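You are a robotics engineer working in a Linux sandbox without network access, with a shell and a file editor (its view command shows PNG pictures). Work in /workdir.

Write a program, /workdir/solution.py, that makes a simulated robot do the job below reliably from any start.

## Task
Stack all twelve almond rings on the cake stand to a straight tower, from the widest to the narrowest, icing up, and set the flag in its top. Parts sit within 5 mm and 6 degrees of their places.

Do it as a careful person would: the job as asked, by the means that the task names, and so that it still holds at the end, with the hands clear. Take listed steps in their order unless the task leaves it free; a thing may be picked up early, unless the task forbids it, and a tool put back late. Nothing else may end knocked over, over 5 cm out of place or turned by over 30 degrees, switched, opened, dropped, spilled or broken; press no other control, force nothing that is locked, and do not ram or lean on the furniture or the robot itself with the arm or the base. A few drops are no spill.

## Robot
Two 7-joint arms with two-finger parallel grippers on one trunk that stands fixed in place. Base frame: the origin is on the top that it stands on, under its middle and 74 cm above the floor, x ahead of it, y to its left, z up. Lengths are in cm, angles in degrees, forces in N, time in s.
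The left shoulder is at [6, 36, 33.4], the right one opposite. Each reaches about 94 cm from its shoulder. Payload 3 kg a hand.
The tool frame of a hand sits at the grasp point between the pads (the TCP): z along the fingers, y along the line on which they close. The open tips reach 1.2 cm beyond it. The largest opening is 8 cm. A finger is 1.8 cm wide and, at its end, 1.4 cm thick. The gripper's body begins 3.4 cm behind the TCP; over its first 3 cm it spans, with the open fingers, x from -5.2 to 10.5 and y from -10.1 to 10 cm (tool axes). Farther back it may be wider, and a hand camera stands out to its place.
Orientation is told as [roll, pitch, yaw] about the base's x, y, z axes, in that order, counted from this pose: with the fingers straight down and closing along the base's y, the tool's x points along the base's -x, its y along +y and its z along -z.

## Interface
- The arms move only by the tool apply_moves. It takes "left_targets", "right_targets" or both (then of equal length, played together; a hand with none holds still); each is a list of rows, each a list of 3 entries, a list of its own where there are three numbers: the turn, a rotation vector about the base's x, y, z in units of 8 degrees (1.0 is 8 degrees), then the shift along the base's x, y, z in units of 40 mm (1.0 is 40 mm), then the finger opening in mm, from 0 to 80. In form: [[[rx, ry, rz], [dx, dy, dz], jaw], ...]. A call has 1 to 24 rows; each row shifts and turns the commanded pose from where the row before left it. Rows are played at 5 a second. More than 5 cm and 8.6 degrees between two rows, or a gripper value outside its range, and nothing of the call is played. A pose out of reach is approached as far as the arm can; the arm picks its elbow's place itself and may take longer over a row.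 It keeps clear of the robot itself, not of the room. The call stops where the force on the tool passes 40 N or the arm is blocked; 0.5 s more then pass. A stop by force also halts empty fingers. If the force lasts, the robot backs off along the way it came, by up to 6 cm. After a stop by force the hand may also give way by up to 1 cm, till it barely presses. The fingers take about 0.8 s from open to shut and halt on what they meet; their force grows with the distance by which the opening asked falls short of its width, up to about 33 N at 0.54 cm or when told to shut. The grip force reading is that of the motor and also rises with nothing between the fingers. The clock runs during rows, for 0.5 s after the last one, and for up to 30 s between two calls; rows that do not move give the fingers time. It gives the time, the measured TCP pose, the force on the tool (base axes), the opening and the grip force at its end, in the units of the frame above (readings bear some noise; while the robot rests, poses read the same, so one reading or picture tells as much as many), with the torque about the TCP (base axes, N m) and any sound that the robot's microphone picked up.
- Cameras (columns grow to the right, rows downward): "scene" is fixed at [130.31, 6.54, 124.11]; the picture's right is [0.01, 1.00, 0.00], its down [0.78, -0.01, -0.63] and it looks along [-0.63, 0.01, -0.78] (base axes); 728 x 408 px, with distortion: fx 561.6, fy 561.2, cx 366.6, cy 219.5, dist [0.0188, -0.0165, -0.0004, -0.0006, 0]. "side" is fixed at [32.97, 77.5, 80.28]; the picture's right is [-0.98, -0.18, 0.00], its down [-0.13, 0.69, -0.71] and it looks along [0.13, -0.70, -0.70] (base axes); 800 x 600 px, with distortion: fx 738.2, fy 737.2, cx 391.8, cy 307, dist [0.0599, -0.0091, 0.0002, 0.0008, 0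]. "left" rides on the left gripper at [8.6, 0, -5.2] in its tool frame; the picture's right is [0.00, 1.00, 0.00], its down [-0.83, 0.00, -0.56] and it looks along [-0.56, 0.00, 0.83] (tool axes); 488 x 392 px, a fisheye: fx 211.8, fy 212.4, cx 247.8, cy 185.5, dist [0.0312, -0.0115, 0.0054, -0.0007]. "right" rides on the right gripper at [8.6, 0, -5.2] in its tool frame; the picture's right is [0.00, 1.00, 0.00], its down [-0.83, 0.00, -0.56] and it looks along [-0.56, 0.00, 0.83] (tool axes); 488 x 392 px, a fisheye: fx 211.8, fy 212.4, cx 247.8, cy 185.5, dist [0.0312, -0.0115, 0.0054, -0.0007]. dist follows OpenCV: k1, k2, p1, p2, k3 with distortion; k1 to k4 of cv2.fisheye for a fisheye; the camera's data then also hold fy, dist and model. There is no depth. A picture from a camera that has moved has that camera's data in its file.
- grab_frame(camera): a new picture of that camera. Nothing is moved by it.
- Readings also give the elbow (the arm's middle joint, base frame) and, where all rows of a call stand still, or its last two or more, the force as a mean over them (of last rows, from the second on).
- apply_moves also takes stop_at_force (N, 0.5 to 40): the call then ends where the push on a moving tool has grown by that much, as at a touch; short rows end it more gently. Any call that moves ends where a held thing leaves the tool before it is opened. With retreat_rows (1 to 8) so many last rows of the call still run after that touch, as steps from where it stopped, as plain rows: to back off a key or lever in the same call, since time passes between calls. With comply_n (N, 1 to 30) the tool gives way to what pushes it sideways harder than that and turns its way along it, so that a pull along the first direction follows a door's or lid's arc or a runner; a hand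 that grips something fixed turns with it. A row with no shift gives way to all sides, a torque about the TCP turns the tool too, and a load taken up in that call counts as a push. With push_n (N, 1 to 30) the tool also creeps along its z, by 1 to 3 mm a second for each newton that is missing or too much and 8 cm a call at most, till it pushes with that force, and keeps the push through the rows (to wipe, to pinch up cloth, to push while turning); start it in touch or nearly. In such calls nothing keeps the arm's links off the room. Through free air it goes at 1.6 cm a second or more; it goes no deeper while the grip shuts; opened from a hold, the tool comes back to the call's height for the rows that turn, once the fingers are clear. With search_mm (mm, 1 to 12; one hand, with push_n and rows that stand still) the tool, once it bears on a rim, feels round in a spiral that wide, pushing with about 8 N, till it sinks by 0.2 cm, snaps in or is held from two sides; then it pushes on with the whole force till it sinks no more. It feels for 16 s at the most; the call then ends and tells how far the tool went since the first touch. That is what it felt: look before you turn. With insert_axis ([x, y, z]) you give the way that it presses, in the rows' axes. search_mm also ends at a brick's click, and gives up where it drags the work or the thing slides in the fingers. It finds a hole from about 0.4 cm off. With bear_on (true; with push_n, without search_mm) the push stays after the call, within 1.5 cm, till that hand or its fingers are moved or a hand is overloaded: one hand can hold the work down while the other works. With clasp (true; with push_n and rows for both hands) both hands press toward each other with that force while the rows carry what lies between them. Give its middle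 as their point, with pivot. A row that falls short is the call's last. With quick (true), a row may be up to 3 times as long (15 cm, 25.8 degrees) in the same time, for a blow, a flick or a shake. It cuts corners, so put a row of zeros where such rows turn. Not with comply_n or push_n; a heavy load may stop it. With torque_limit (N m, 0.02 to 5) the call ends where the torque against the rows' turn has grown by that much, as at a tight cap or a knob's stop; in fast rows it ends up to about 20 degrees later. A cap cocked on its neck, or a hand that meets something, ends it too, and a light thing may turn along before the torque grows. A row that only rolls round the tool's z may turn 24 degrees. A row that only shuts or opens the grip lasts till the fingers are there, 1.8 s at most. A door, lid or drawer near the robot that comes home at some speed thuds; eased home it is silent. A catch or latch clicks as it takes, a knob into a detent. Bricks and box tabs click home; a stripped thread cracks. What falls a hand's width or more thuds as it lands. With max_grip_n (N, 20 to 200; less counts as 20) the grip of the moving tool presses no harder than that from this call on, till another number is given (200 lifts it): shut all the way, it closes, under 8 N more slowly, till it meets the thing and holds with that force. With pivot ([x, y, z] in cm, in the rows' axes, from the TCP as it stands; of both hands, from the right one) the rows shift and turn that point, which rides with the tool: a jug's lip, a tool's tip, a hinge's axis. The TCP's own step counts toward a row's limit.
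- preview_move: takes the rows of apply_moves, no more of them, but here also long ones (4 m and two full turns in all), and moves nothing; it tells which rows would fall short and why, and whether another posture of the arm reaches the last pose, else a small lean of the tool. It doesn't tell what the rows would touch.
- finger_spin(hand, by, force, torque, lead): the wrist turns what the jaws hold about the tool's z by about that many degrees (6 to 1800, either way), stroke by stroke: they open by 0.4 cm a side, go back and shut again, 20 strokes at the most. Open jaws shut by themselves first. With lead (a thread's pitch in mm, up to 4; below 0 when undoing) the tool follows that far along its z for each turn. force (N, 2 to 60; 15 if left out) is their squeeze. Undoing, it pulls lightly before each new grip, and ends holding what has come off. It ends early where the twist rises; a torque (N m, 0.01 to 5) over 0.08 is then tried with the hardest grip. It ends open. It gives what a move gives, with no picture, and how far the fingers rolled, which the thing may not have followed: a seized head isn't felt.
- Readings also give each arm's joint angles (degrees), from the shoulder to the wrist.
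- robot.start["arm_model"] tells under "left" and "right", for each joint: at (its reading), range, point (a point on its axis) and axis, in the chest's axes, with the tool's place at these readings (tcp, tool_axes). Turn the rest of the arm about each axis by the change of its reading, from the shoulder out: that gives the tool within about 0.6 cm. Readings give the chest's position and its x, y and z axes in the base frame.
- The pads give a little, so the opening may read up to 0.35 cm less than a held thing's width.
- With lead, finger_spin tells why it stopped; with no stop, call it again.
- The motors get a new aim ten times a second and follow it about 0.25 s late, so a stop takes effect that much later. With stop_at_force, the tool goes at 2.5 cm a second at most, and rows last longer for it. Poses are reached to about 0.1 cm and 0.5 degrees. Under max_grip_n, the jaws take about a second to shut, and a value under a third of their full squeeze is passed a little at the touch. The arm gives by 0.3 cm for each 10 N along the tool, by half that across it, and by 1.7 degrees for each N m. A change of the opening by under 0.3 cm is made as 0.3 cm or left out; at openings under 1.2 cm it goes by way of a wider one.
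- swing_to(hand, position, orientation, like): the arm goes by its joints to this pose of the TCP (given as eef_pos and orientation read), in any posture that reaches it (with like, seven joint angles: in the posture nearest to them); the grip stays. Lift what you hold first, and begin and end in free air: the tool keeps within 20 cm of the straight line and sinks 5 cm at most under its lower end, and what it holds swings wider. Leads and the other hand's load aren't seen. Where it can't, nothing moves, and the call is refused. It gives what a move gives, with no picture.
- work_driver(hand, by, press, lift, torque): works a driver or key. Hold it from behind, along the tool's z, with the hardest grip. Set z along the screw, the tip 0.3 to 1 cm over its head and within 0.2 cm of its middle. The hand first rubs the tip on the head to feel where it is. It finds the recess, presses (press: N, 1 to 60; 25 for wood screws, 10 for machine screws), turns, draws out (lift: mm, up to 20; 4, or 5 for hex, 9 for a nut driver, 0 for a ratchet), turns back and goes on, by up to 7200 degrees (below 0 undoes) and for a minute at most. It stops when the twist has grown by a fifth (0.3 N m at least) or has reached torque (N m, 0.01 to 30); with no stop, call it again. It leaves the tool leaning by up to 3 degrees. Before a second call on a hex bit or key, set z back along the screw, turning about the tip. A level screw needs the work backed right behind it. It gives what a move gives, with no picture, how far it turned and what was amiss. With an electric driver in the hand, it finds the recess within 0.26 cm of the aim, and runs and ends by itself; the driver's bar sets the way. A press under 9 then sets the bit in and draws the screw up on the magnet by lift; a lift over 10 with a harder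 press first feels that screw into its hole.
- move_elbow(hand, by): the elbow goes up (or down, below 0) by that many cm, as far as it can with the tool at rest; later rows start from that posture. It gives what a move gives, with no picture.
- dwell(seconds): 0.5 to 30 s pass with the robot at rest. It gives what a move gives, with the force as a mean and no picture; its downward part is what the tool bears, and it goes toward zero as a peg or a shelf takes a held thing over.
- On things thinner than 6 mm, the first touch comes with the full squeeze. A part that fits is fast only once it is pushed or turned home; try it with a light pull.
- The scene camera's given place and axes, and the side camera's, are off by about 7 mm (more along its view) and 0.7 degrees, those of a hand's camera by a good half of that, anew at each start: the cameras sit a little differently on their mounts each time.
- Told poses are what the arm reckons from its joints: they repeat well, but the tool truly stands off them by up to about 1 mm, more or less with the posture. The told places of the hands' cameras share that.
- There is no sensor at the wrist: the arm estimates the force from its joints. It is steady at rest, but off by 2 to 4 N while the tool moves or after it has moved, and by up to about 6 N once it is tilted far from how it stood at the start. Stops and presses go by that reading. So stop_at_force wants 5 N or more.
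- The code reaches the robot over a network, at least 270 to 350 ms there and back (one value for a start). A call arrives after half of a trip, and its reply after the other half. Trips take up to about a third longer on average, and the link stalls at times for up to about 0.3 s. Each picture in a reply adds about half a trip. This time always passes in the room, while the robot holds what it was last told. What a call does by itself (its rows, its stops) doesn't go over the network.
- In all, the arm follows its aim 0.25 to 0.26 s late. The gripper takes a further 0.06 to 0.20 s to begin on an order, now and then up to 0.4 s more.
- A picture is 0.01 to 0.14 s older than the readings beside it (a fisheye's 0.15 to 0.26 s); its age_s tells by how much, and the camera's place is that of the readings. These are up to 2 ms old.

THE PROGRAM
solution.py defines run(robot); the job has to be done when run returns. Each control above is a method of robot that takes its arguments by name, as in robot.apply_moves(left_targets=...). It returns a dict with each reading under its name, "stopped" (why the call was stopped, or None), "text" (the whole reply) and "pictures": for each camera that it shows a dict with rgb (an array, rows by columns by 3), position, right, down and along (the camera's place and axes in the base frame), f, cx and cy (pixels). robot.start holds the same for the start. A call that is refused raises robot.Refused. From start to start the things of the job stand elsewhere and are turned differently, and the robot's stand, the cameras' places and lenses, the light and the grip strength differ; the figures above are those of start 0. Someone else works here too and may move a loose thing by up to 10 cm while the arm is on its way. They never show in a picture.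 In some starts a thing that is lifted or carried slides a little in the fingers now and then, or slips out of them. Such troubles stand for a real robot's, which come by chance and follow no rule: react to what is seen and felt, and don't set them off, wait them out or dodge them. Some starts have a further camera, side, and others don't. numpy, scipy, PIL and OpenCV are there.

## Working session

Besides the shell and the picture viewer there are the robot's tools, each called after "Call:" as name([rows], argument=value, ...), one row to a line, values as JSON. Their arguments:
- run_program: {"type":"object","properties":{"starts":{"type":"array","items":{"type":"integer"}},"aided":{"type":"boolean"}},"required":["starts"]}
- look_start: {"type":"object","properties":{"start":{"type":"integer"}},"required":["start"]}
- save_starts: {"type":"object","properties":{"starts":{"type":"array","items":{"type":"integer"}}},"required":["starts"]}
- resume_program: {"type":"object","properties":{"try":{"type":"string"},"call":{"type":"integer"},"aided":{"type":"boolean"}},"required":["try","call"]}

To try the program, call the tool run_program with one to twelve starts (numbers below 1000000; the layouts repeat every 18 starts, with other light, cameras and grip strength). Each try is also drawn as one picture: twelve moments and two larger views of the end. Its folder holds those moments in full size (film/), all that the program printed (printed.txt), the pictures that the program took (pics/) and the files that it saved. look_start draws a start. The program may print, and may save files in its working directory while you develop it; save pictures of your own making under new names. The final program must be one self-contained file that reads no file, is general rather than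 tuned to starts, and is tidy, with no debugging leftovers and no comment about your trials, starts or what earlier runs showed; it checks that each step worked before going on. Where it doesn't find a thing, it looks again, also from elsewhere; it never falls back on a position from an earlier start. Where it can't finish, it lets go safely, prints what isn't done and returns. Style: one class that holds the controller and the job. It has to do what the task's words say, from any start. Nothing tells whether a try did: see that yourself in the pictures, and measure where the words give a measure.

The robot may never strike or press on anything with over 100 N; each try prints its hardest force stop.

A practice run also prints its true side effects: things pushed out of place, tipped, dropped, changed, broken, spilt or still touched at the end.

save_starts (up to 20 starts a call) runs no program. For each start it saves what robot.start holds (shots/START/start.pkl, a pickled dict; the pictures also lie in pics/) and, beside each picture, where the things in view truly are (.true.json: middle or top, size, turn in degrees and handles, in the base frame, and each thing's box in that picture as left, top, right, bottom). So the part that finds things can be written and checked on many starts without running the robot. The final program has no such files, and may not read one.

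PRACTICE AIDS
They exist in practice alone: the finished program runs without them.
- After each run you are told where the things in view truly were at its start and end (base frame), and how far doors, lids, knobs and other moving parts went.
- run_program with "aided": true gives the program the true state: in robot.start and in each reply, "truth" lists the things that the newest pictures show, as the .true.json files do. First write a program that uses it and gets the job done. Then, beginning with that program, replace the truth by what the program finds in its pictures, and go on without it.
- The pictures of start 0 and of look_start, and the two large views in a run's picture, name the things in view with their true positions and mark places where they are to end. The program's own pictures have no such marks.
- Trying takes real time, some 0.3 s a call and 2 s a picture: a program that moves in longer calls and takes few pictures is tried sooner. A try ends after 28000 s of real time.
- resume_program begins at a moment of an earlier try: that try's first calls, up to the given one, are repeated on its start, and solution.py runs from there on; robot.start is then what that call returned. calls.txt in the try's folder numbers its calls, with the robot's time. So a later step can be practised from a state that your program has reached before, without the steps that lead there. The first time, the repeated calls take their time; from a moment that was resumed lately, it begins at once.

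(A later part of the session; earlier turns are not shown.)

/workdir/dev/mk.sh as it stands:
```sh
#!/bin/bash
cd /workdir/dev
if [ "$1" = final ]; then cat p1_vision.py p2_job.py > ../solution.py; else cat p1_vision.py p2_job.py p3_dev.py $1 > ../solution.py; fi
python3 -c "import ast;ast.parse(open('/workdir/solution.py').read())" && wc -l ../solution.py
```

```bash
cd /workdir/dev && sed -n 391,770p p2_job.py
```

```text
                continue
            with suppress(Setback):
                view = self.look_down_at(spot, 30 + RING_HEIGHT * max(0, len(self.tower) - 8))
                self.note_all(view)
                if name in DIAMETERS and name in self.last_seen:
                    self.note_fallen_ring(view, name, spot)
        if not self.knows(name):
            self.tries += MOST_TRIES // 2
            raise Setback(f"the search for the {label(name)} found nothing")

    def nearer_arm(self):
        """The arm from which the farthest of the things seen so far is nearest."""
        places = self.last_seen.values()
        return min(SIDES, key=lambda side: max((np.linalg.norm(place - self.shoulder(side)) for place in places), default=0))

    def survey(self):
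        """Finds the stand, the rings and the flag, and takes the arm that reaches them best."""
        for side in SIDES:
            self.use(side)
            self.note_all(self.look())
        self.take_arm(self.nearer_arm())
        for name in (STAND, DIAMETERS[0], FLAG):
            self.search(name)
        if self.nearer_arm() != self.side:
            self.take_arm(self.nearer_arm())

    def calibrate(self):
        """Finds how the camera sits on its mount, from looks at the stand out of several directions."""
        sightings, stand = [], self.stand
        for twist, lean, roll, aside in ((80, 0, 0, 0), (45, 34, 0, 5), (20, 15, 20, -5),
                                         (-20, 15, -20, 5), (-60, 34, 0, -5), (-100, 5, 0, 0)):
            rotation = hand_rotation(self.easy_yaw(stand[:3, 3]) + twist, lean, roll)
            pose = frame(stand[:3, 3] + rotation @ (-19 * CAMERA_AXIS - CAMERA + (0, aside, 0)), rotation)
            if self.hand_room(pose[None])[0] > 2 and self.in_reach(pose):
                self.travel(pose)
                score, seen = find_stand(self.look(), stand[:3, 3], 3)
                if score > STAND_SEEN:
                    sightings.append((self.view, trace(self.view, stand_pattern(), seen, 2)))
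        if len(sightings) < 4:
            self.stand = None
            raise Setback("the stand wasn't seen often enough to check the camera")
        mount, stand, error = fit_mount(stand, sightings)
        if error > 0.6:
            self.stand = None
            raise Setback("the looks at the stand don't agree")
        self.mounts[self.side], self.stand = mount, frame((*stand[:2, 3], STAND_TOP))

    def follow_stand(self, view):
        """Checks the stand's place in a picture that can show it, and takes the tower along if it has been moved."""
        screens = self.tower + self.load_screens()
        if len(facing(view, stand_pattern(), self.stand, screens)) < len(stand_pattern().points) / 4:
            return
        score, pose = fit_stand(view, self.stand, screens)
        if score < STAND_FOLLOWED:
            score, pose = find_stand(view, self.stand[:3, 3], 12)
        if score < STAND_FOLLOWED:
            raise Setback("the stand isn't to be seen")
        shift = (pose[:3, 3] - self.stand[:3, 3]) * (1, 1, 0)
        if np.linalg.norm(shift) > 0.2:
            self.stand = shifted(self.stand, shift)
            self.tower = [(diameter, shifted(pose, shift)) for diameter, pose in self.tower]

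    def load_screens(self):
        return [(self.load.name, self.tool() @ self.load.pose)] if self.load and self.load.name != FLAG else []

    # ------------------------------------------------------------ rings

    def plan_grip(self, diameter, ring):
        """The tool pose and the opening with which a ring is best taken where it lies."""
        poses, choices = (levelled(ring) if tilt_of(ring) < 3 else ring) @ ring_grips(diameter), ring_openings(diameter)
        obstacles = self.obstacles(without=diameter)
        common = self.effort(poses) + 8 * tightness(clearance(poses, body_points(), obstacles), 0.5, 3)
        costs = np.array([common + cost + 3 * tightness(clearance(poses, finger_points(opening), obstacles), least, 0.5)
                          + 8 * rim_risk(self.view, poses, opening, diameter, ring) for opening, least, cost in choices])
        index = self.first_in_reach(costs.min(0), lambda index: [backed(poses[index], OVERLOOK), poses[index]])
        return poses[index], choices[costs[:, index].argmin()][0]

    def approach_ring(self, diameter):
        """Brings the open fingers to just above a ring, looking on the way; gives its pose and the grip's."""
        looked = False
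        for _ in range(8):
            if diameter not in self.loose:
                self.search(diameter)
                looked = False
            ring = self.loose[diameter][1]
            grip, self.opening = self.plan_grip(diameter, ring)
            if not looked or level_distance(grip, self.tool()) > 12:
                self.travel(backed(grip, OVERLOOK))
                self.note_all(self.look(), 22)
                looked = True
                continue
            self.travel(shifted(grip, UP * HOVER))
            score, seen = refit_ring(self.look(), diameter, ring)
            if score > RING_FOLLOWED and np.linalg.norm(seen[:3, 3] - ring[:3, 3]) < 0.6:
                return seen, shifted(grip, seen[:3, 3] - ring[:3, 3])
            looked = False
        raise Setback(f"the {label(diameter)} couldn't be made out")

    def grip_ring(self, diameter):
        """Shuts the fingers on a ring with a light force, and checks that it is between them."""
        opening = held_width(diameter) - GRIP_FORCE / PAD_STIFFNESS
        for _ in range(4):
            width, force = self.set_fingers(opening, 4)
            if width < held_width(diameter) - 0.45:
                break
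            if GRIP_RANGE[0] < force < GRIP_RANGE[1]:
                return
            self.set_fingers(opening + 0.35, 2)
            opening += (force - GRIP_FORCE) / PAD_STIFFNESS * 0.7
        raise Setback(f"the fingers didn't get a light hold of the {label(diameter)}")

    def see_held_ring(self):
        """Measures how the ring lies in the fingers."""
        view, diameter = self.look(), self.load.name
        expected = view.tool @ self.load.pose
        score, pose = refit_ring(view, diameter, expected)
        if score < RING_CLEAR:
            around = [shifted(pose, UP * slide) for slide in (0, -0.6, -1.2, 0.6) for pose in tipped(expected, (0, 10, 20))]
            score, pose = max((score, pose), find_ring(view, diameter, around, 2.5), key=lambda fit: fit[0])
        if score < RING_FOLLOWED or self.read("finger_force") < 2:
            raise Setback(f"the {label(diameter)} isn't in the fingers")
        self.load.pose = np.linalg.inv(view.tool) @ pose

    def pick_ring(self, diameter):
        ring, grip = self.approach_ring(diameter)
        try:
            if self.opening < held_width(diameter) + 0.4:
                self.move(shifted(grip, UP * 0.85), pace=0.3, stop_at_force=8)
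                self.set_fingers(held_width(diameter) + 1.2)
                self.set_fingers(held_width(diameter) + 0.6, 2)
            self.move(grip, pace=0.4, stop_at_force=8)
        except Setback:
            self.snags += [(x, y, 0, 0.1, z + 0.3) for x, y, z in placed(self.tool(), finger_points(self.opening)[:12])]
            raise
        self.grip_ring(diameter)
        del self.loose[diameter]
        self.take_up(diameter, ring_points(diameter), ring, held_width(diameter) + 0.8)
        self.rise(3.0, pace=1.5)
        self.see_held_ring()

    def take_up(self, name, points, pose, freed_at):
        """Notes a load: its outer points, its pose in the hand, and the opening that sets it free."""
        self.load = SimpleNamespace(name=name, points=points, pose=np.linalg.inv(self.tool()) @ pose,
                                    freed_at=freed_at, taken_at=self.tool())

    def tool_for(self, place, yaw):
        """The tool pose near this yaw at which the load stands upright at a position."""
        upright = levelled(frame(rotation=hand_rotation(yaw, *hand_angles(self.tool()[:3, :3])[1:]) @ self.load.pose[:3, :3]))
        return shifted(upright, place) @ np.linalg.inv(self.load.pose)

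    def carry_to(self, place, height, see_load):
        """Carries the load to a height above the position that place() gives, and lines it up by sight."""
        yaws = np.arange(0.0, 360, 15)
        poses = np.array([self.tool_for(place(), yaw) for yaw in yaws])
        costs = self.effort(poses) + 8 * tightness(clearance(poses, body_points(), self.obstacles()), 0.5, 3)
        yaw = yaws[self.first_in_reach(costs, lambda index: [shifted(poses[index], UP * height), poses[index]])]
        self.travel(self.tool_for(place() + UP * height, yaw))
        for _ in range(5):
            see_load()
            self.follow_stand(self.view)
            goal, tool = self.tool_for(place() + UP * height, yaw), self.tool()
            if np.linalg.norm(goal[:3, 3] - tool[:3, 3]) < 0.4 and np.linalg.norm(turn_between(tool[:3, :3], goal[:3, :3])) < 3:
                return shifted(goal, -UP * height)
            self.travel(goal)
        raise Setback("the load doesn't line up with its place")

    def tower_top(self):
        return self.stand[:3, 3] + UP * RING_HEIGHT * len(self.tower)

    def place_ring(self):
        diameter = self.load.name
        goal = self.carry_to(lambda: self.tower_top() + UP * RING_HEIGHT / 2, HEAD_ROOM + 0.2, self.see_held_ring)
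        self.move(shifted(goal, UP * 0.6), pace=0.6)
        with suppress(Setback):
            self.move(shifted(goal, UP * 0.04), pace=0.3, stop_at_force=8)
        ring = self.release()
        self.rise(4.0, pace=2)
        score, ring = refit_ring(self.look(), diameter, ring)
        self.follow_stand(self.view)
        if score < RING_FOLLOWED or not self.note_top_ring(len(self.tower), ring):
            raise Setback(f"the {label(diameter)} doesn't sit right")

    def note_top_ring(self, level, ring):
        """Records a ring that is seen at this level as the tower's top if it sits right, else as loose."""
        diameter = DIAMETERS[level]
        del self.tower[level:]
        self.loose.pop(diameter, None)
        if sits_right(diameter, ring, self.tower_top() + UP * RING_HEIGHT / 2):
            self.tower.append((diameter, ring))
        else:
            self.loose[diameter] = RING_CLEAR, ring
        return len(self.tower) > level

    def check_tower(self):
        """Looks whether a ring has come to lie on the tower, or its top ring has been pushed out of place."""
        view = self.look_down_at(self.stand[:3, 3], self.tower_top()[2] + 17)
        self.follow_stand(view)
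        fits = []
        for level in range(max(len(self.tower) - 1, 0), min(len(self.tower) + 1, len(DIAMETERS))):
            seat = shifted(self.stand, UP * RING_HEIGHT * (level + 0.5))
            fits.append((*find_ring(view, DIAMETERS[level], tipped(seat, (0, 10, 20)), 5, least_shown=0.6), level))
        score, ring, level = max(fits, key=lambda fit: fit[0])
        if score > RING_CLEAR:
            self.note_top_ring(level, ring)

    # ------------------------------------------------------------ flag

    def look_at(self, point, yaws, distance=20):
        """Takes a slanting picture of a point, at the first of these yaws that is clear and in reach."""
        rotations = [hand_rotation(yaw, lean) for lean in (0, 15) for yaw in yaws]
        poses = np.array([frame(point - rotation @ (distance * CAMERA_AXIS + CAMERA), rotation) for rotation in rotations])
        costs = 0.2 * np.arange(len(poses)) + self.strain(poses) + 5 * tightness(self.hand_room(poses), 1.5, 3)
        self.travel(poses[self.first_in_reach(costs, lambda index: [poses[index]])])
        return self.look()

    def measure_flag(self):
        """Measures the flag's pose from looks out of two directions."""
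        near, outlines = self.flag.pose, []
        for angle in bearing(near[:3, 0]) + np.array([50, 130]):
            view = self.look_at(near[:3, 3] + 2 * UP, angle + np.array([0, 180, 20, 200, -20, 160]))
            blobs = [blob for blob in pink_blobs(view) if np.linalg.norm(blob[0] - near[:3, 3]) < 13]
            outlines += [(view, outline) for _, outline in blobs[:1]]
        if len(outlines) < 2:
            self.flag = None
            raise Setback("the flag isn't to be seen")
        pose, score, error = fit_flag(outlines, blobs[0][0])
        self.record_flag(pose, score)
        if error > 2 or score < CLOTH_SEEN:
            raise Setback("the flag couldn't be made out")
        return pose

    def see_marzipan(self, expected):
        """The flag's pose near an expected one, from a new picture; None where it isn't there."""
        for middle, outline in pink_blobs(self.look()):
            if np.linalg.norm(middle - expected[:3, 3]) < 3:
                return fit_marzipan([(self.view, outline)], expected, (0.3, 0.3, 0.3))[0]
        return None

    def see_held_flag(self):
        """Measures how the flag hangs in the fingers; where they hide its marzipan, their force has to tell."""
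        expected = self.tool() @ self.load.pose
        pose = self.see_marzipan(expected)
        if in_sight(self.view, placed(expected, marzipan_surface())).mean() < 0.95:
            pose = expected
        if pose is None or not self.holds():
            raise Setback("the flag isn't in the fingers")
        self.load.pose = np.linalg.inv(self.tool()) @ pose

    def pinch(self, width):
        """Shuts the fingers on a part of the flag by a hair, since a firm pinch squashes the marzipan."""
        for opening in width * np.linspace(1, 0.9, 20):
            with suppress(Setback):
                if self.set_fingers(opening, 4)[1] > PINCH_FORCE:
                    return
            self.set_fingers(width + PINCH_STROKE, 2)
        raise Setback("the fingers didn't get hold of the flag")

    def flag_seat(self):
        return self.tower_top() + UP * (PEG_TIP - PEG_SINKS)

    def check_flag(self):
        """Measures the flag and notes whether it sits right in the tower's top."""
        flag = self.measure_flag()
        self.flag_is_set = sits_right(FLAG, flag, self.flag_seat())
        return levelled(flag) if tilt_of(flag) < 2.5 else flag

    def pick_flag(self, flag):
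        grips, widths = zip(*flag_grips())
        poses, obstacles = flag @ np.array(grips), self.obstacles(without=FLAG)
        costs = self.strain(poses) + 8 * tightness(clearance(poses, body_points(), obstacles), 0.5, 3)
        for index, (grip, width) in enumerate(zip(grips, widths)):
            fingers = clearance(poses[[index]], finger_points(width + PINCH_STROKE), obstacles)[0]
            costs[index] += (180 - tilt_of(grip)) / 10 + 3 * tightness(fingers, 0.1, 0.6)
        index = self.first_in_reach(costs, lambda index: [backed(poses[index], 5), poses[index]])
        self.opening = widths[index] + PINCH_STROKE
        self.travel(backed(poses[index], 5))
        seen = self.see_marzipan(flag)
        if seen is None or level_distance(seen, flag) > 0.6:
            raise Setback("the flag isn't where it was")
        grip = shifted(poses[index], seen[:3, 3] - flag[:3, 3])
        with suppress(Setback):
            self.move(backed(grip, 4), grip, pace=0.5, stop_at_force=6)
        if np.linalg.norm(self.tool()[:3, 3] - grip[:3, 3]) > 0.7:
            raise Setback("the fingers met something on their way to the flag")
        self.pinch(widths[index])
        self.flag = None
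        self.take_up(FLAG, flag_points(), seen, widths[index] + PINCH_STROKE)
        self.rise(3.0, pace=1.0)
        self.see_held_flag()

    def place_flag(self):
        height = PEG_SINKS + HEAD_ROOM + 0.2
        self.rise(max(0, self.flag_seat()[2] + height - (self.tool() @ self.load.pose)[2, 3]))
        goal = self.carry_to(self.flag_seat, height, self.see_held_flag)
        self.move(shifted(goal, UP * (PEG_SINKS + 0.4)), pace=0.6)
        with suppress(Setback):
            self.move(shifted(goal, UP * 0.04), pace=0.3, stop_at_force=6)
        self.record_flag(self.release(), 1.0)
        self.move(backed(self.aim, 5), pace=1.5)
        self.check_flag()
        if not self.flag_is_set:
            raise Setback("the flag doesn't sit right")

    # ------------------------------------------------------------ the whole job

    def holds(self):
        """Whether the fingers still press on their load."""
        return self.read("finger_force") > PINCH_FORCE / 2 and self.read("width") > STICK_WIDTH / 2

    def release(self):
        """Opens the fingers, and gives the pose in which the load was left."""
        load, pose = self.load, self.tool() @ self.load.pose
        self.load, self.last_seen[load.name] = None, pose[:3, 3]
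        self.set_fingers(load.freed_at, 4)
        return pose

    def put_back(self):
        """Sets the load down where it was taken from."""
        self.travel(shifted(self.load.taken_at, UP * 3))
        with suppress(Setback):
            self.move(self.load.taken_at, pace=0.4, stop_at_force=8)
        self.release()
        self.rise(6.0)

    def recover(self, last):
        """Gets clear after a setback. A load that is still held gets a second try before it is put back."""
        if self.load and not self.holds():
            self.release()
        if self.load is None:
            self.set_fingers(max(self.opening, self.read("width") + 0.5))
        self.rise(2.0 if self.load else 6.0, pace=2)
        if self.load and (last or self.tries % 2 == 0):
            self.put_back()
        if self.load is None and self.stand is not None and not last:
            self.check_tower()

    def next_step(self):
        if self.stand is None:
            self.survey()
            self.calibrate()
        elif len(self.tower) < len(DIAMETERS):
            if self.load is None:
                self.pick_ring(DIAMETERS[len(self.tower)])
            self.place_ring()
        elif self.load is None:
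            self.search(FLAG)
            flag = self.check_flag()
            if not self.flag_is_set:
                self.pick_flag(flag)
                self.place_flag()
        else:
            self.place_flag()

    def build(self):
        setbacks = 0
        while not self.flag_is_set and self.tries < MOST_TRIES and setbacks < 4 * MOST_TRIES:
            try:
                self.next_step()
                self.tries = 0
            except (Setback, self.robot.Refused) as setback:
                print(f"Setback: {setback}.")
                self.tries, setbacks = self.tries + 1, setbacks + 1
                with suppress(Setback, self.robot.Refused):
                    self.recover(last=self.tries >= MOST_TRIES or setbacks == 4 * MOST_TRIES)
        if self.flag_is_set:
            print("The tower stands and the flag is set.")
        else:
            print(f"Not done: {len(DIAMETERS) - len(self.tower)} rings aren't stacked, and the flag isn't set.")


def run(robot):
    CakeBuilder(robot).build()
```

```bash
cd /workdir/dev && ./mk.sh && cat p3_dev.py && cat inject.py && cat summ.py
```

```text
1404 ../solution.py


# ---- development harness
import pickle, time, traceback, builtins
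CALL_LIMIT, TIME_LIMIT, T0 = 2500, 1500, time.time()
_log = open('log.txt', 'w', buffering=1)
def print(*a):
    builtins.print(*a, file=_log)
    if str(a[0]).startswith(('Setback', 'Not done', 'The tower', 'The flag')): builtins.print(*[str(x)[:150] for x in a])
class Spy:
    def __init__(s, robot):
        s.r = robot; s.start = robot.start; s.Refused = robot.Refused; s.n = 0; s.last = robot.start; s.truth = {}; s.previews = 0; s.calls = 0
    def note(s, o):
        for t in o.get('truth', []) or []:
            if 'size' not in t or t['size'][0] > 20: continue
            k = round(t['size'][0], 1); old = s.truth.get(k)
            if old and (np.abs(np.subtract(old['centre'], t['centre'])).max() > 0.25 or abs(old.get('tilt', 0) - t.get('tilt', 0)) > 2):
                print('      TRUE', k, old['centre'], '->', t['centre'], 'tilt', t.get('tilt'), 'yaw', t['yaw'])
            s.truth[k] = t
    def moved(s, o, h, what):
        s.last = o; s.note(o); s.calls += 1
        if s.calls > CALL_LIMIT or time.time() - T0 > TIME_LIMIT: raise SystemError('harness limit')
        if o['stopped'] or o.get('heard') or 'short' in o['text']: print('   !!', o['clock'], o['stopped'], '| heard', o.get('heard'), '|', o['text'].split('\n')[0][:400])
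        print('      mv#%d t%.0f' % (s.calls, o['clock']), what, o[h + '_eef_pos'], o[h + '_orientation'], 'w', o[h + '_width'], o[h + '_finger_force'], 'F', o[h + '_force'], 'q', np.round(o[h + '_joint angles']).astype(int).tolist(), 'pv', s.previews)
        s.previews = 0
        return o
    def apply_moves(s, **k):
        h = 'left' if 'left_targets' in k else 'right'
        return s.moved(s.r.apply_moves(**k), h, len(k[h + '_targets']))
    def swing_to(s, **k): return s.moved(s.r.swing_to(**k), k['hand'], 'swing')
    def move_elbow(s, **k): return s.moved(s.r.move_elbow(**k), k['hand'], 'elbow')
    def preview_move(s, **k):
        s.previews += 1; s.calls += 1; o = s.r.preview_move(**k)
        if 'every row is in reach' not in o['text'] and s.previews < 4: print('      pv', o['text'][:260].replace('\n', ' '))
        return o
    def grab_frame(s, camera):
        o = s.r.grab_frame(camera=camera); s.note(o); s.calls += 1
        d = dict(pic=o['pictures'][camera], cam=camera, mount=s.job.mounts.get(camera), read={k: v for k, v in s.last.items() if k not in ('pictures', 'text', 'truth')}, truth=o.get('truth'),
                 tower=list(s.job.tower), stand=s.job.stand, load=s.job.load and dict(vars(s.job.load)), tag=[f.name for f in traceback.extract_stack()[-5:-2]])
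        pickle.dump(d, open('snap%03d.pkl' % s.n, 'wb')); print('      snap', s.n, d['tag'][-2:]); s.n += 1
        return o
    def __getattr__(s, n): return getattr(s.r, n)
def _logged(f):
    def g(view, *a, **k):
        o = f(view, *a, **k); who = traceback.extract_stack()[-2].name
        if who not in ('note_rings', 'find_ring'): print('   ', who, f.__name__, round(o[0], 2), o[1] is not None and (o[1][:3, 3].round(2), round(tilt_of(o[1]), 1)))
        return o
    return g
refit_ring, find_ring, find_stand = map(_logged, (refit_ring, find_ring, find_stand))
class DevBuilder(CakeBuilder):
    def note_all(self, *a, **k):
        super().note_all(*a, **k)
        print('      seen', ' '.join('%s(%.1f,%.1f)' % (D, *p[:2, 3]) for D, (r, p) in sorted(self.loose.items(), reverse=True)), '| stand', self.stand is not None and self.stand[:2, 3].round(1), '| flag', self.flag and (self.flag.pose[:3, 3].round(1), round(bearing(self.flag.pose[:3, 0])), round(self.flag.cloth_score, 2)))
    def calibrate(self):
        super().calibrate(); print('mount', self.mounts[self.side].round(2))
    def follow_stand(self, view):
        old = self.stand; super().follow_stand(view)
        if old is not self.stand: print('   STAND moved', (self.stand - old)[:3, 3].round(2))
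    def pick_flag(self, flag):
        print('== flag', flag[:3].round(2).tolist()); super().pick_flag(flag)
    def pick_ring(self, D):
        print('== ring', D); super().pick_ring(D)
def run(robot):
    spy = Spy(robot); spy.job = DevBuilder(spy); t = time.process_time()
    try: spy.job.build()
    except SystemError: builtins.print('HARNESS LIMIT')
    print('cpu', time.process_time() - t)
import sys
_rng = None
_old_apply = Spy.apply_moves
def _apply(s, **k):
    global _rng
    if _rng is None: _rng = np.random.default_rng(int(abs(s.start['left_eef_pos'][0] * 100 + s.start['left_eef_pos'][1] * 7000)) + SALT)
    h = 'left' if 'left_targets' in k else 'right'; rows = k[h + '_targets']; load = s.job.load
    names = [f.name for f in traceback.extract_stack()]
    if load and load.name != FLAG and 'carry_to' in names and len(rows) > 7 and s.job.tries == 0 and _rng.random() < DROP_P:
        n = int(_rng.integers(0, len(rows) * DROP_SHARE))
        rows = [[r[0], r[1], min(80, 10 * load.freed_at + 8) if i >= n else r[2]] for i, r in enumerate(rows[:n + 3])]
        builtins.print('INJECT', load.name, n, len(k[h + '_targets'])); print('INJECT', load.name, n)
        o = dict(_old_apply(s, **{h + '_targets': rows})); o['stopped'] = 'the held thing left the tool (injected)'
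        return o
    return _old_apply(s, **k)
Spy.apply_moves = _apply
CALL_LIMIT, TIME_LIMIT = 1500, 2400
import re,sys,glob,numpy as np
for pat in sys.argv[1:]:
  for f in sorted(glob.glob('/workdir/runs/'+pat+'/log.txt')):
    D=None; ev=[]; errs=[]; t=0; snaps=0
    for l in open(f):
        m=re.match(r'== ring (\S+)',l)
        if m: D=float(m[1])
        if l.startswith('== flag'): D=6.5
        m=re.search(r'mv#(\d+) t(\d+)',l)
        if m: t=int(m[2]); n=m[1]
        if 'snap' in l: snaps+=1
        m=re.search(r'TRUE (\S+) (\[.*?\]) -> (\[.*?\]) tilt (\S+)',l)
        if m and float(m[1])!=D:
            a,b=np.array(eval(m[2])),np.array(eval(m[3])); d=np.linalg.norm(a-b)
            if d>1.5 or m[4] not in('0','1','None'): ev.append('#%s[%s] %s moved %.1f tilt %s'%(n,D,m[1],d,m[4]))
        if l.startswith('Setback'): ev.append('#%s[%s] %s'%(n,D,re.sub(r'the move was cut short \(stopped in row \d+ \(\w+ hand\): ','',l[9:].strip())[:45]))
        if 'STAND' in l: ev.append('#%s %s'%(n,l.strip()))
        m=re.search(r'ring (?:sits|is) (\S+) cm and (\S+)',l)
        if m: errs.append(float(m[1]))
    print(f.split('/')[3],'t',t,'snaps',snaps,'maxerr',max(errs,default=0),ev)
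```

Call:
run_program(starts=[31,32,33,34,35,36], aided=true)

```text
start 31: the program ran to its end; ended at 755 s after 478 calls; force stops 0; side effects: none; picture: runs/059_start31/film.png
truly, at the start (base frame, cm): china cake stand middle [36.2, 11.8, 1.7], turned 46.0 degrees; almond ring middle [7.5, -15.7, 1.1], turned 50.0 degrees; almond ring middle [58.4, 38.2, 1.1], turned 84.0 degrees; almond ring middle [27.3, -13.5, 1.1], turned 124.0 degrees; almond ring middle [59.9, 18.6, 1.1], turned 158.0 degrees; almond ring middle [70.4, 29.0, 1.1], turned -165.0 degrees; almond ring middle [16.2, -2.7, 1.1], turned -125.0 degrees; almond ring middle [46.1, 28.1, 1.1], turned -52.0 degrees; almond ring middle [18.0, -27.1, 1.1], turned -51.0 degrees; almond ring middle [7.5, -15.7, 1.1], turned -14.0 degrees; almond ring middle [58.4, 38.2, 1.1], turned 20.0 degrees; almond ring middle [27.3, -13.5, 1.1], turned 60.0 degrees; almond ring middle [59.9, 18.6, 1.1], turned 94.0 degrees; marzipan top with flag middle [51.0, 20.5, 4.2], turned 57.0 degrees; almond ring tray middle [58.6, 28.3, 0.7], turned 47.0 degrees
truly, at the end (base frame, cm): china cake stand middle [36.2, 11.8, 1.7], turned 46.0 degrees; almond ring middle [36.1, 11.8, 4.1], turned 74.0 degrees; almond ring middle [36.1, 11.8, 5.4], turned 39.0 degrees; almond ring middle [36.2, 11.8, 6.7], turned 152.0 degrees; almond ring middle [36.1, 11.8, 8.0], turned 133.0 degrees; almond ring middle [36.2, 11.7, 9.3], turned 171.0 degrees; almond ring middle [36.2, 11.8, 10.5], turned -88.0 degrees; almond ring middle [36.2, 11.7, 11.8], turned -79.0 degrees; almond ring middle [36.1, 11.8, 13.1], turned -78.0 degrees; almond ring middle [36.1, 11.8, 14.4], turned 8.0 degrees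; almond ring middle [36.1, 11.8, 15.7], turned -24.0 degrees; almond ring middle [36.2, 11.8, 17.0], turned 80.0 degrees; almond ring middle [36.1, 11.8, 18.3], turned 70.0 degrees; marzipan top with flag middle [37.3, 12.9, 21.8], turned 46.0 degrees; almond ring tray middle [58.5, 28.3, 0.7], turned 47.0 degrees
Setback: the 14.0 cm ring couldn't be made out.
Setback: the 14.0 cm ring couldn't be made out.
Setback: the 14.0 cm ring couldn't be made out.
Setback: the 14.0 cm ring couldn't be made out.
Setback: the 14.0 cm ring couldn't be made out.
Setback: the 14.0 cm ring couldn't be made out.
The flag is 23.67 cm and 0.0 degrees off its place.
The flag is 0.51 cm and 1.6 degrees off its place.
Setback: the flag doesn't sit right.
The flag is 0.38 cm and 1.0 degrees off its place.
The tower stands and the flag is set.

start 32: the program ran to its end; ended at 453 s after 293 calls; force stops 0; side effects: none; picture: runs/059_start32/film.png
truly, at the start (base frame, cm): china cake stand middle [37.1, 6.7, 1.7], turned 45.0 degrees; almond ring middle [8.7, -14.2, 1.1], turned 39.0 degrees; almond ring middle [58.9, 34.2, 1.1], turned 92.0 degrees; almond ring middle [28.6, -15.8, 1.1], turned 113.0 degrees; almond ring middle [63.0, 15.0, 1.1], turned 166.0 degrees; almond ring middle [72.0, 26.8, 1.1], turned -157.0 degrees; almond ring middle [19.8, -3.1, 1.1], turned -136.0 degrees; almond ring middle [49.1, 23.7, 1.1], turned -83.0 degrees; almond ring middle [16.9, -27.4, 1.1], turned -62.0 degrees; almond ring middle [8.7, -14.2, 1.1], turned -25.0 degrees; almond ring middle [58.9, 34.2, 1.1], turned 28.0 degrees; almond ring middle [28.6, -15.8, 1.1], turned 49.0 degrees; almond ring middle [63.0, 15.0, 1.1], turned 102.0 degrees; marzipan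 top with flag middle [53.9, 15.6, 4.2], turned 65.0 degrees; almond ring tray middle [60.3, 24.4, 0.7], turned 55.0 degrees
truly, at the end (base frame, cm): china cake stand middle [37.1, 6.7, 1.7], turned 45.0 degrees; almond ring middle [37.1, 6.7, 4.1], turned 80.0 degrees; almond ring middle [37.2, 6.7, 5.4], turned 58.0 degrees; almond ring middle [37.1, 6.7, 6.7], turned 135.0 degrees; almond ring middle [37.1, 6.7, 8.0], turned 142.0 degrees; almond ring middle [37.1, 6.7, 9.3], turned 165.0 degrees; almond ring middle [37.1, 6.7, 10.5], turned -108.0 degrees; almond ring middle [37.0, 6.7, 11.8], turned -115.0 degrees; almond ring middle [37.1, 6.7, 13.1], turned -47.0 degrees; almond ring middle [37.2, 6.7, 14.4], turned 17.0 degrees; almond ring middle [37.2, 6.6, 15.7], turned -5.0 degrees; almond ring middle [37.1, 6.7, 17.0], turned 81.0 degrees; almond ring middle [37.1, 6.7, 18.3], turned 130.0 degrees; marzipan top with flag middle [38.3, 7.8, 21.8], turned 44.0 degrees; almond ring sheet middle [18.2, -15.0, 0.4], turned 39.0 degrees
truly, parts that move: pink cake box left inner wall turns from 90 (shut) to 0 (open) degrees: 0 at the start, 0 to 0 on the way, 0 at the end; pink cake box left front ear turns from 90 (shut) to 0 (open) degrees: -0 at the start, -0 to -0 on the way, -0 at the end
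The flag is 24.97 cm and 0.8 degrees off its place.
The flag is 0.15 cm and 1.0 degrees off its place.
The tower stands and the flag is set.

start 33: the program ran to its end; ended at 506 s after 317 calls; force stops 0; side effects: none; picture: runs/059_start33/film.png
truly, at the start (base frame, cm): china cake stand middle [38.2, 7.4, 1.7], turned 43.0 degrees; almond ring middle [10.7, -17.4, 1.1], turned 51.0 degrees; almond ring middle [58.8, 36.9, 1.1], turned 82.0 degrees; almond ring middle [30.5, -15.0, 1.1], turned 125.0 degrees; almond ring middle [59.7, 17.2, 1.1], turned 156.0 degrees; almond ring middle [70.5, 27.4, 1.1], turned -167.0 degrees; almond ring middle [19.3, -4.3, 1.1], turned -124.0 degrees; almond ring middle [47.4, 28.2, 1.1], turned -93.0 degrees; almond ring middle [21.3, -28.7, 1.1], turned -50.0 degrees; almond ring middle [10.7, -17.4, 1.1], turned -13.0 degrees; almond ring middle [58.8, 36.9, 1.1], turned 18.0 degrees; almond ring middle [30.5, -15.0, 1.1], turned 61.0 degrees; almond ring middle [59.7, 17.2, 1.1], turned 92.0 degrees; marzipan top with flag middle [50.8, 19.4, 4.2], turned 55.0 degrees; almond ring tray middle [58.6, 27.0, 0.7], turned 45.0 degrees
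truly, at the end (base frame, cm): china cake stand middle [38.2, 7.4, 1.7], turned 43.0 degrees; almond ring middle [38.2, 7.5, 4.1], turned 108.0 degrees; almond ring middle [38.2, 7.5, 5.4], turned 39.0 degrees; almond ring middle [38.2, 7.5, 6.7], turned 131.0 degrees; almond ring middle [38.2, 7.4, 8.0], turned 132.0 degrees; almond ring middle [38.2, 7.4, 9.3], turned 156.0 degrees; almond ring middle [38.2, 7.5, 10.5], turned -87.0 degrees; almond ring middle [38.2, 7.4, 11.8], turned -131.0 degrees; almond ring middle [38.1, 7.4, 13.1], turned -21.0 degrees; almond ring middle [38.2, 7.4, 14.4], turned 30.0 degrees; almond ring middle [38.2, 7.5, 15.7], turned -20.0 degrees; almond ring middle [38.2, 7.4, 17.0], turned 87.0 degrees; almond ring middle [38.2, 7.4, 18.3], turned 70.0 degrees; marzipan top with flag middle [39.3, 8.5, 21.8], turned 43.0 degrees; almond ring sheet middle [20.1, -16.3, 0.4], turned 51.0 degrees; almond ring tray middle [58.6, 27.0, 0.7], turned 45.0 degrees
The flag is 23.59 cm and 0.8 degrees off its place.
The flag is 0.15 cm and 0.6 degrees off its place.
The tower stands and the flag is set.

start 34: the program ran to its end; ended at 457 s after 290 calls; force stops 0; side effects: none; picture: runs/059_start34/film.png
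truly, at the start (base frame, cm): china cake stand middle [39.6, 8.4, 1.7], turned 44.0 degrees; almond ring middle [8.9, -16.5, 1.1], turned 52.0 degrees; almond ring middle [61.9, 34.9, 1.1], turned 88.0 degrees; almond ring middle [28.7, -13.5, 1.1], turned 126.0 degrees; almond ring middle [64.7, 15.4, 1.1], turned 162.0 degrees; almond ring middle [74.5, 26.5, 1.1], turned -161.0 degrees; almond ring middle [17.2, -3.2, 1.1], turned -123.0 degrees; almond ring middle [51.4, 25.1, 1.1], turned -87.0 degrees; almond ring middle [19.9, -27.5, 1.1], turned -49.0 degrees; almond ring middle [8.9, -16.5, 1.1], turned -12.0 degrees; almond ring middle [61.9, 34.9, 1.1], turned 24.0 degrees; almond ring middle [28.7, -13.5, 1.1], turned 62.0 degrees; almond ring middle [64.7, 15.4, 1.1], turned 98.0 degrees; marzipan top with flag middle [55.6, 16.7, 4.2], turned 61.0 degrees; almond ring tray middle [62.7, 25.0, 0.7], turned 51.0 degrees; almond ring sheet middle [18.3, -15.1, 0.4], turned 52.0 degrees
truly, at the end (base frame, cm): china cake stand middle [39.6, 8.4, 1.7], turned 44.0 degrees; almond ring middle [39.6, 8.4, 4.1], turned 101.0 degrees; almond ring middle [39.5, 8.4, 5.4], turned 54.0 degrees; almond ring middle [39.6, 8.4, 6.7], turned 152.0 degrees; almond ring middle [39.6, 8.4, 8.0], turned 148.0 degrees; almond ring middle [39.6, 8.4, 9.3], turned 159.0 degrees; almond ring middle [39.5, 8.5, 10.5], turned -88.0 degrees; almond ring middle [39.6, 8.4, 11.8], turned -110.0 degrees; almond ring middle [39.6, 8.4, 13.1], turned -14.0 degrees; almond ring middle [39.7, 8.4, 14.4], turned 21.0 degrees; almond ring middle [39.6, 8.4, 15.7], turned -15.0 degrees; almond ring middle [39.6, 8.5, 17.0], turned 88.0 degrees; almond ring middle [39.6, 8.5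, 18.3], turned 70.0 degrees; marzipan top with flag middle [40.8, 9.6, 21.8], turned 46.0 degrees; almond ring sheet middle [18.3, -15.1, 0.4], turned 52.0 degrees; almond ring tray middle [62.7, 25.0, 0.7], turned 51.0 degrees
The flag is 24.29 cm and 0.4 degrees off its place.
The flag is 0.13 cm and 0.0 degrees off its place.
The tower stands and the flag is set.

start 35: the program ran to its end; ended at 491 s after 316 calls; force stops 0; side effects: none; picture: runs/059_start35/film.png
truly, at the start (base frame, cm): china cake stand middle [37.1, 6.7, 1.7], turned 45.0 degrees; almond ring middle [10.2, -16.3, 1.1], turned 45.0 degrees; almond ring middle [60.5, 35.7, 1.1], turned 74.0 degrees; almond ring middle [30.1, -16.0, 1.1], turned 119.0 degrees; almond ring middle [58.5, 16.1, 1.1], turned 148.0 degrees; almond ring middle [70.6, 24.5, 1.1], turned -175.0 degrees; almond ring middle [20.2, -4.2, 1.1], turned -130.0 degrees; almond ring middle [48.0, 28.7, 1.1], turned -101.0 degrees; almond ring middle [20.7, -28.6, 1.1], turned 62.0 degrees; almond ring middle [10.2, -16.3, 1.1], turned -19.0 degrees; almond ring middle [60.5, 35.7, 1.1], turned 10.0 degrees; almond ring middle [30.1, -16.0, 1.1], turned 55.0 degrees; almond ring middle [58.5, 16.1, 1.1], turned 84.0 degrees; marzipan top with flag middle [50.0, 19.6, 4.2], turned 47.0 degrees; almond ring tray middle [58.8, 25.9, 0.7], turned 37.0 degrees
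truly, at the end (base frame, cm): china cake stand middle [37.1, 6.7, 1.7], turned 45.0 degrees; almond ring middle [37.1, 6.8, 4.1], turned 89.0 degrees; almond ring middle [37.1, 6.7, 5.4], turned 37.0 degrees; almond ring middle [37.2, 6.7, 6.7], turned 145.0 degrees; almond ring middle [37.1, 6.7, 8.0], turned 133.0 degrees; almond ring middle [37.1, 6.8, 9.3], turned 144.0 degrees; almond ring middle [37.2, 6.7, 10.5], turned -100.0 degrees; almond ring middle [37.1, 6.7, 11.8], turned -133.0 degrees; almond ring middle [37.1, 6.6, 13.1], turned 93.0 degrees; almond ring middle [37.2, 6.7, 14.4], turned 22.0 degrees; almond ring middle [37.2, 6.7, 15.7], turned -30.0 degrees; almond ring middle [37.2, 6.7, 17.0], turned 72.0 degrees; almond ring middle [37.2, 6.7, 18.3], turned 55.0 degrees; marzipan top with flag middle [38.6, 7.5, 21.8], turned 28.0 degrees; almond ring sheet middle [19.7, -16.2, 0.4], turned 45.0 degrees; almond ring tray middle [58.8, 25.9, 0.7], turned 37.0 degrees
Setback: the move was cut short (stopped in row 4 (left hand): the held thing left the tool; the commanded pose is now the measured one).
The flag is 24.09 cm and 0.8 degrees off its place.
The flag is 0.06 cm and 1.0 degrees off its place.
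The tower stands and the flag is set.

start 36: the program ran to its end; ended at 511 s after 320 calls; force stops 0; side effects: none; picture: runs/059_start36/film.png
truly, at the start (base frame, cm): china cake stand middle [38.6, 6.0, 1.7], turned 133.0 degrees; almond ring middle [12.3, -18.0, 1.1], turned 49.0 degrees; almond ring middle [58.7, 38.1, 1.1], turned 86.0 degrees; almond ring middle [32.2, -16.2, 1.1], turned 123.0 degrees; almond ring middle [60.7, 18.5, 1.1], turned 160.0 degrees; almond ring middle [70.9, 29.3, 1.1], turned -163.0 degrees; almond ring middle [21.4, -5.2, 1.1], turned -126.0 degrees; almond ring middle [47.8, 28.7, 1.1], turned -89.0 degrees; almond ring middle [22.6, -29.6, 1.1], turned -52.0 degrees; almond ring middle [12.3, -18.0, 1.1], turned -15.0 degrees; almond ring middle [58.7, 38.1, 1.1], turned 22.0 degrees; almond ring middle [32.2, -16.2, 1.1], turned 59.0 degrees; almond ring middle [60.7, 18.5, 1.1], turned 96.0 degrees; marzipan top with flag middle [51.7, 20.2, 4.2], turned 59.0 degrees; almond ring tray middle [59.1, 28.2, 0.7], turned 49.0 degrees; almond ring sheet middle [21.8, -17.2, 0.4], turned 49.0 degrees
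truly, at the end (base frame, cm): china cake stand middle [38.6, 6.0, 1.7], turned 133.0 degrees; almond ring middle [38.7, 6.0, 4.1], turned 106.0 degrees; almond ring middle [38.6, 5.9, 5.4], turned 35.0 degrees; almond ring middle [38.6, 5.9, 6.7], turned 138.0 degrees; almond ring middle [38.5, 5.9, 8.0], turned 132.0 degrees; almond ring middle [38.6, 5.9, 9.3], turned 154.0 degrees; almond ring middle [38.7, 5.9, 10.5], turned -110.0 degrees; almond ring middle [38.6, 6.0, 11.8], turned -113.0 degrees; almond ring middle [38.6, 5.9, 13.1], turned -7.0 degrees; almond ring middle [38.6, 5.9, 14.4], turned 17.0 degrees; almond ring middle [38.6, 6.0, 15.7], turned -25.0 degrees; almond ring middle [38.6, 5.9, 17.0], turned 72.0 degrees; almond ring middle [38.6, 5.9, 18.3], turned 70.0 degrees; marzipan top with flag middle [39.8, 7.0, 21.8], turned 44.0 degrees; almond ring sheet middle [21.8, -17.2, 0.4], turned 49.0 degrees
The flag is 24.97 cm and 0.7 degrees off its place.
The flag is 0.08 cm and 1.3 degrees off its place.
The tower stands and the flag is set.
```

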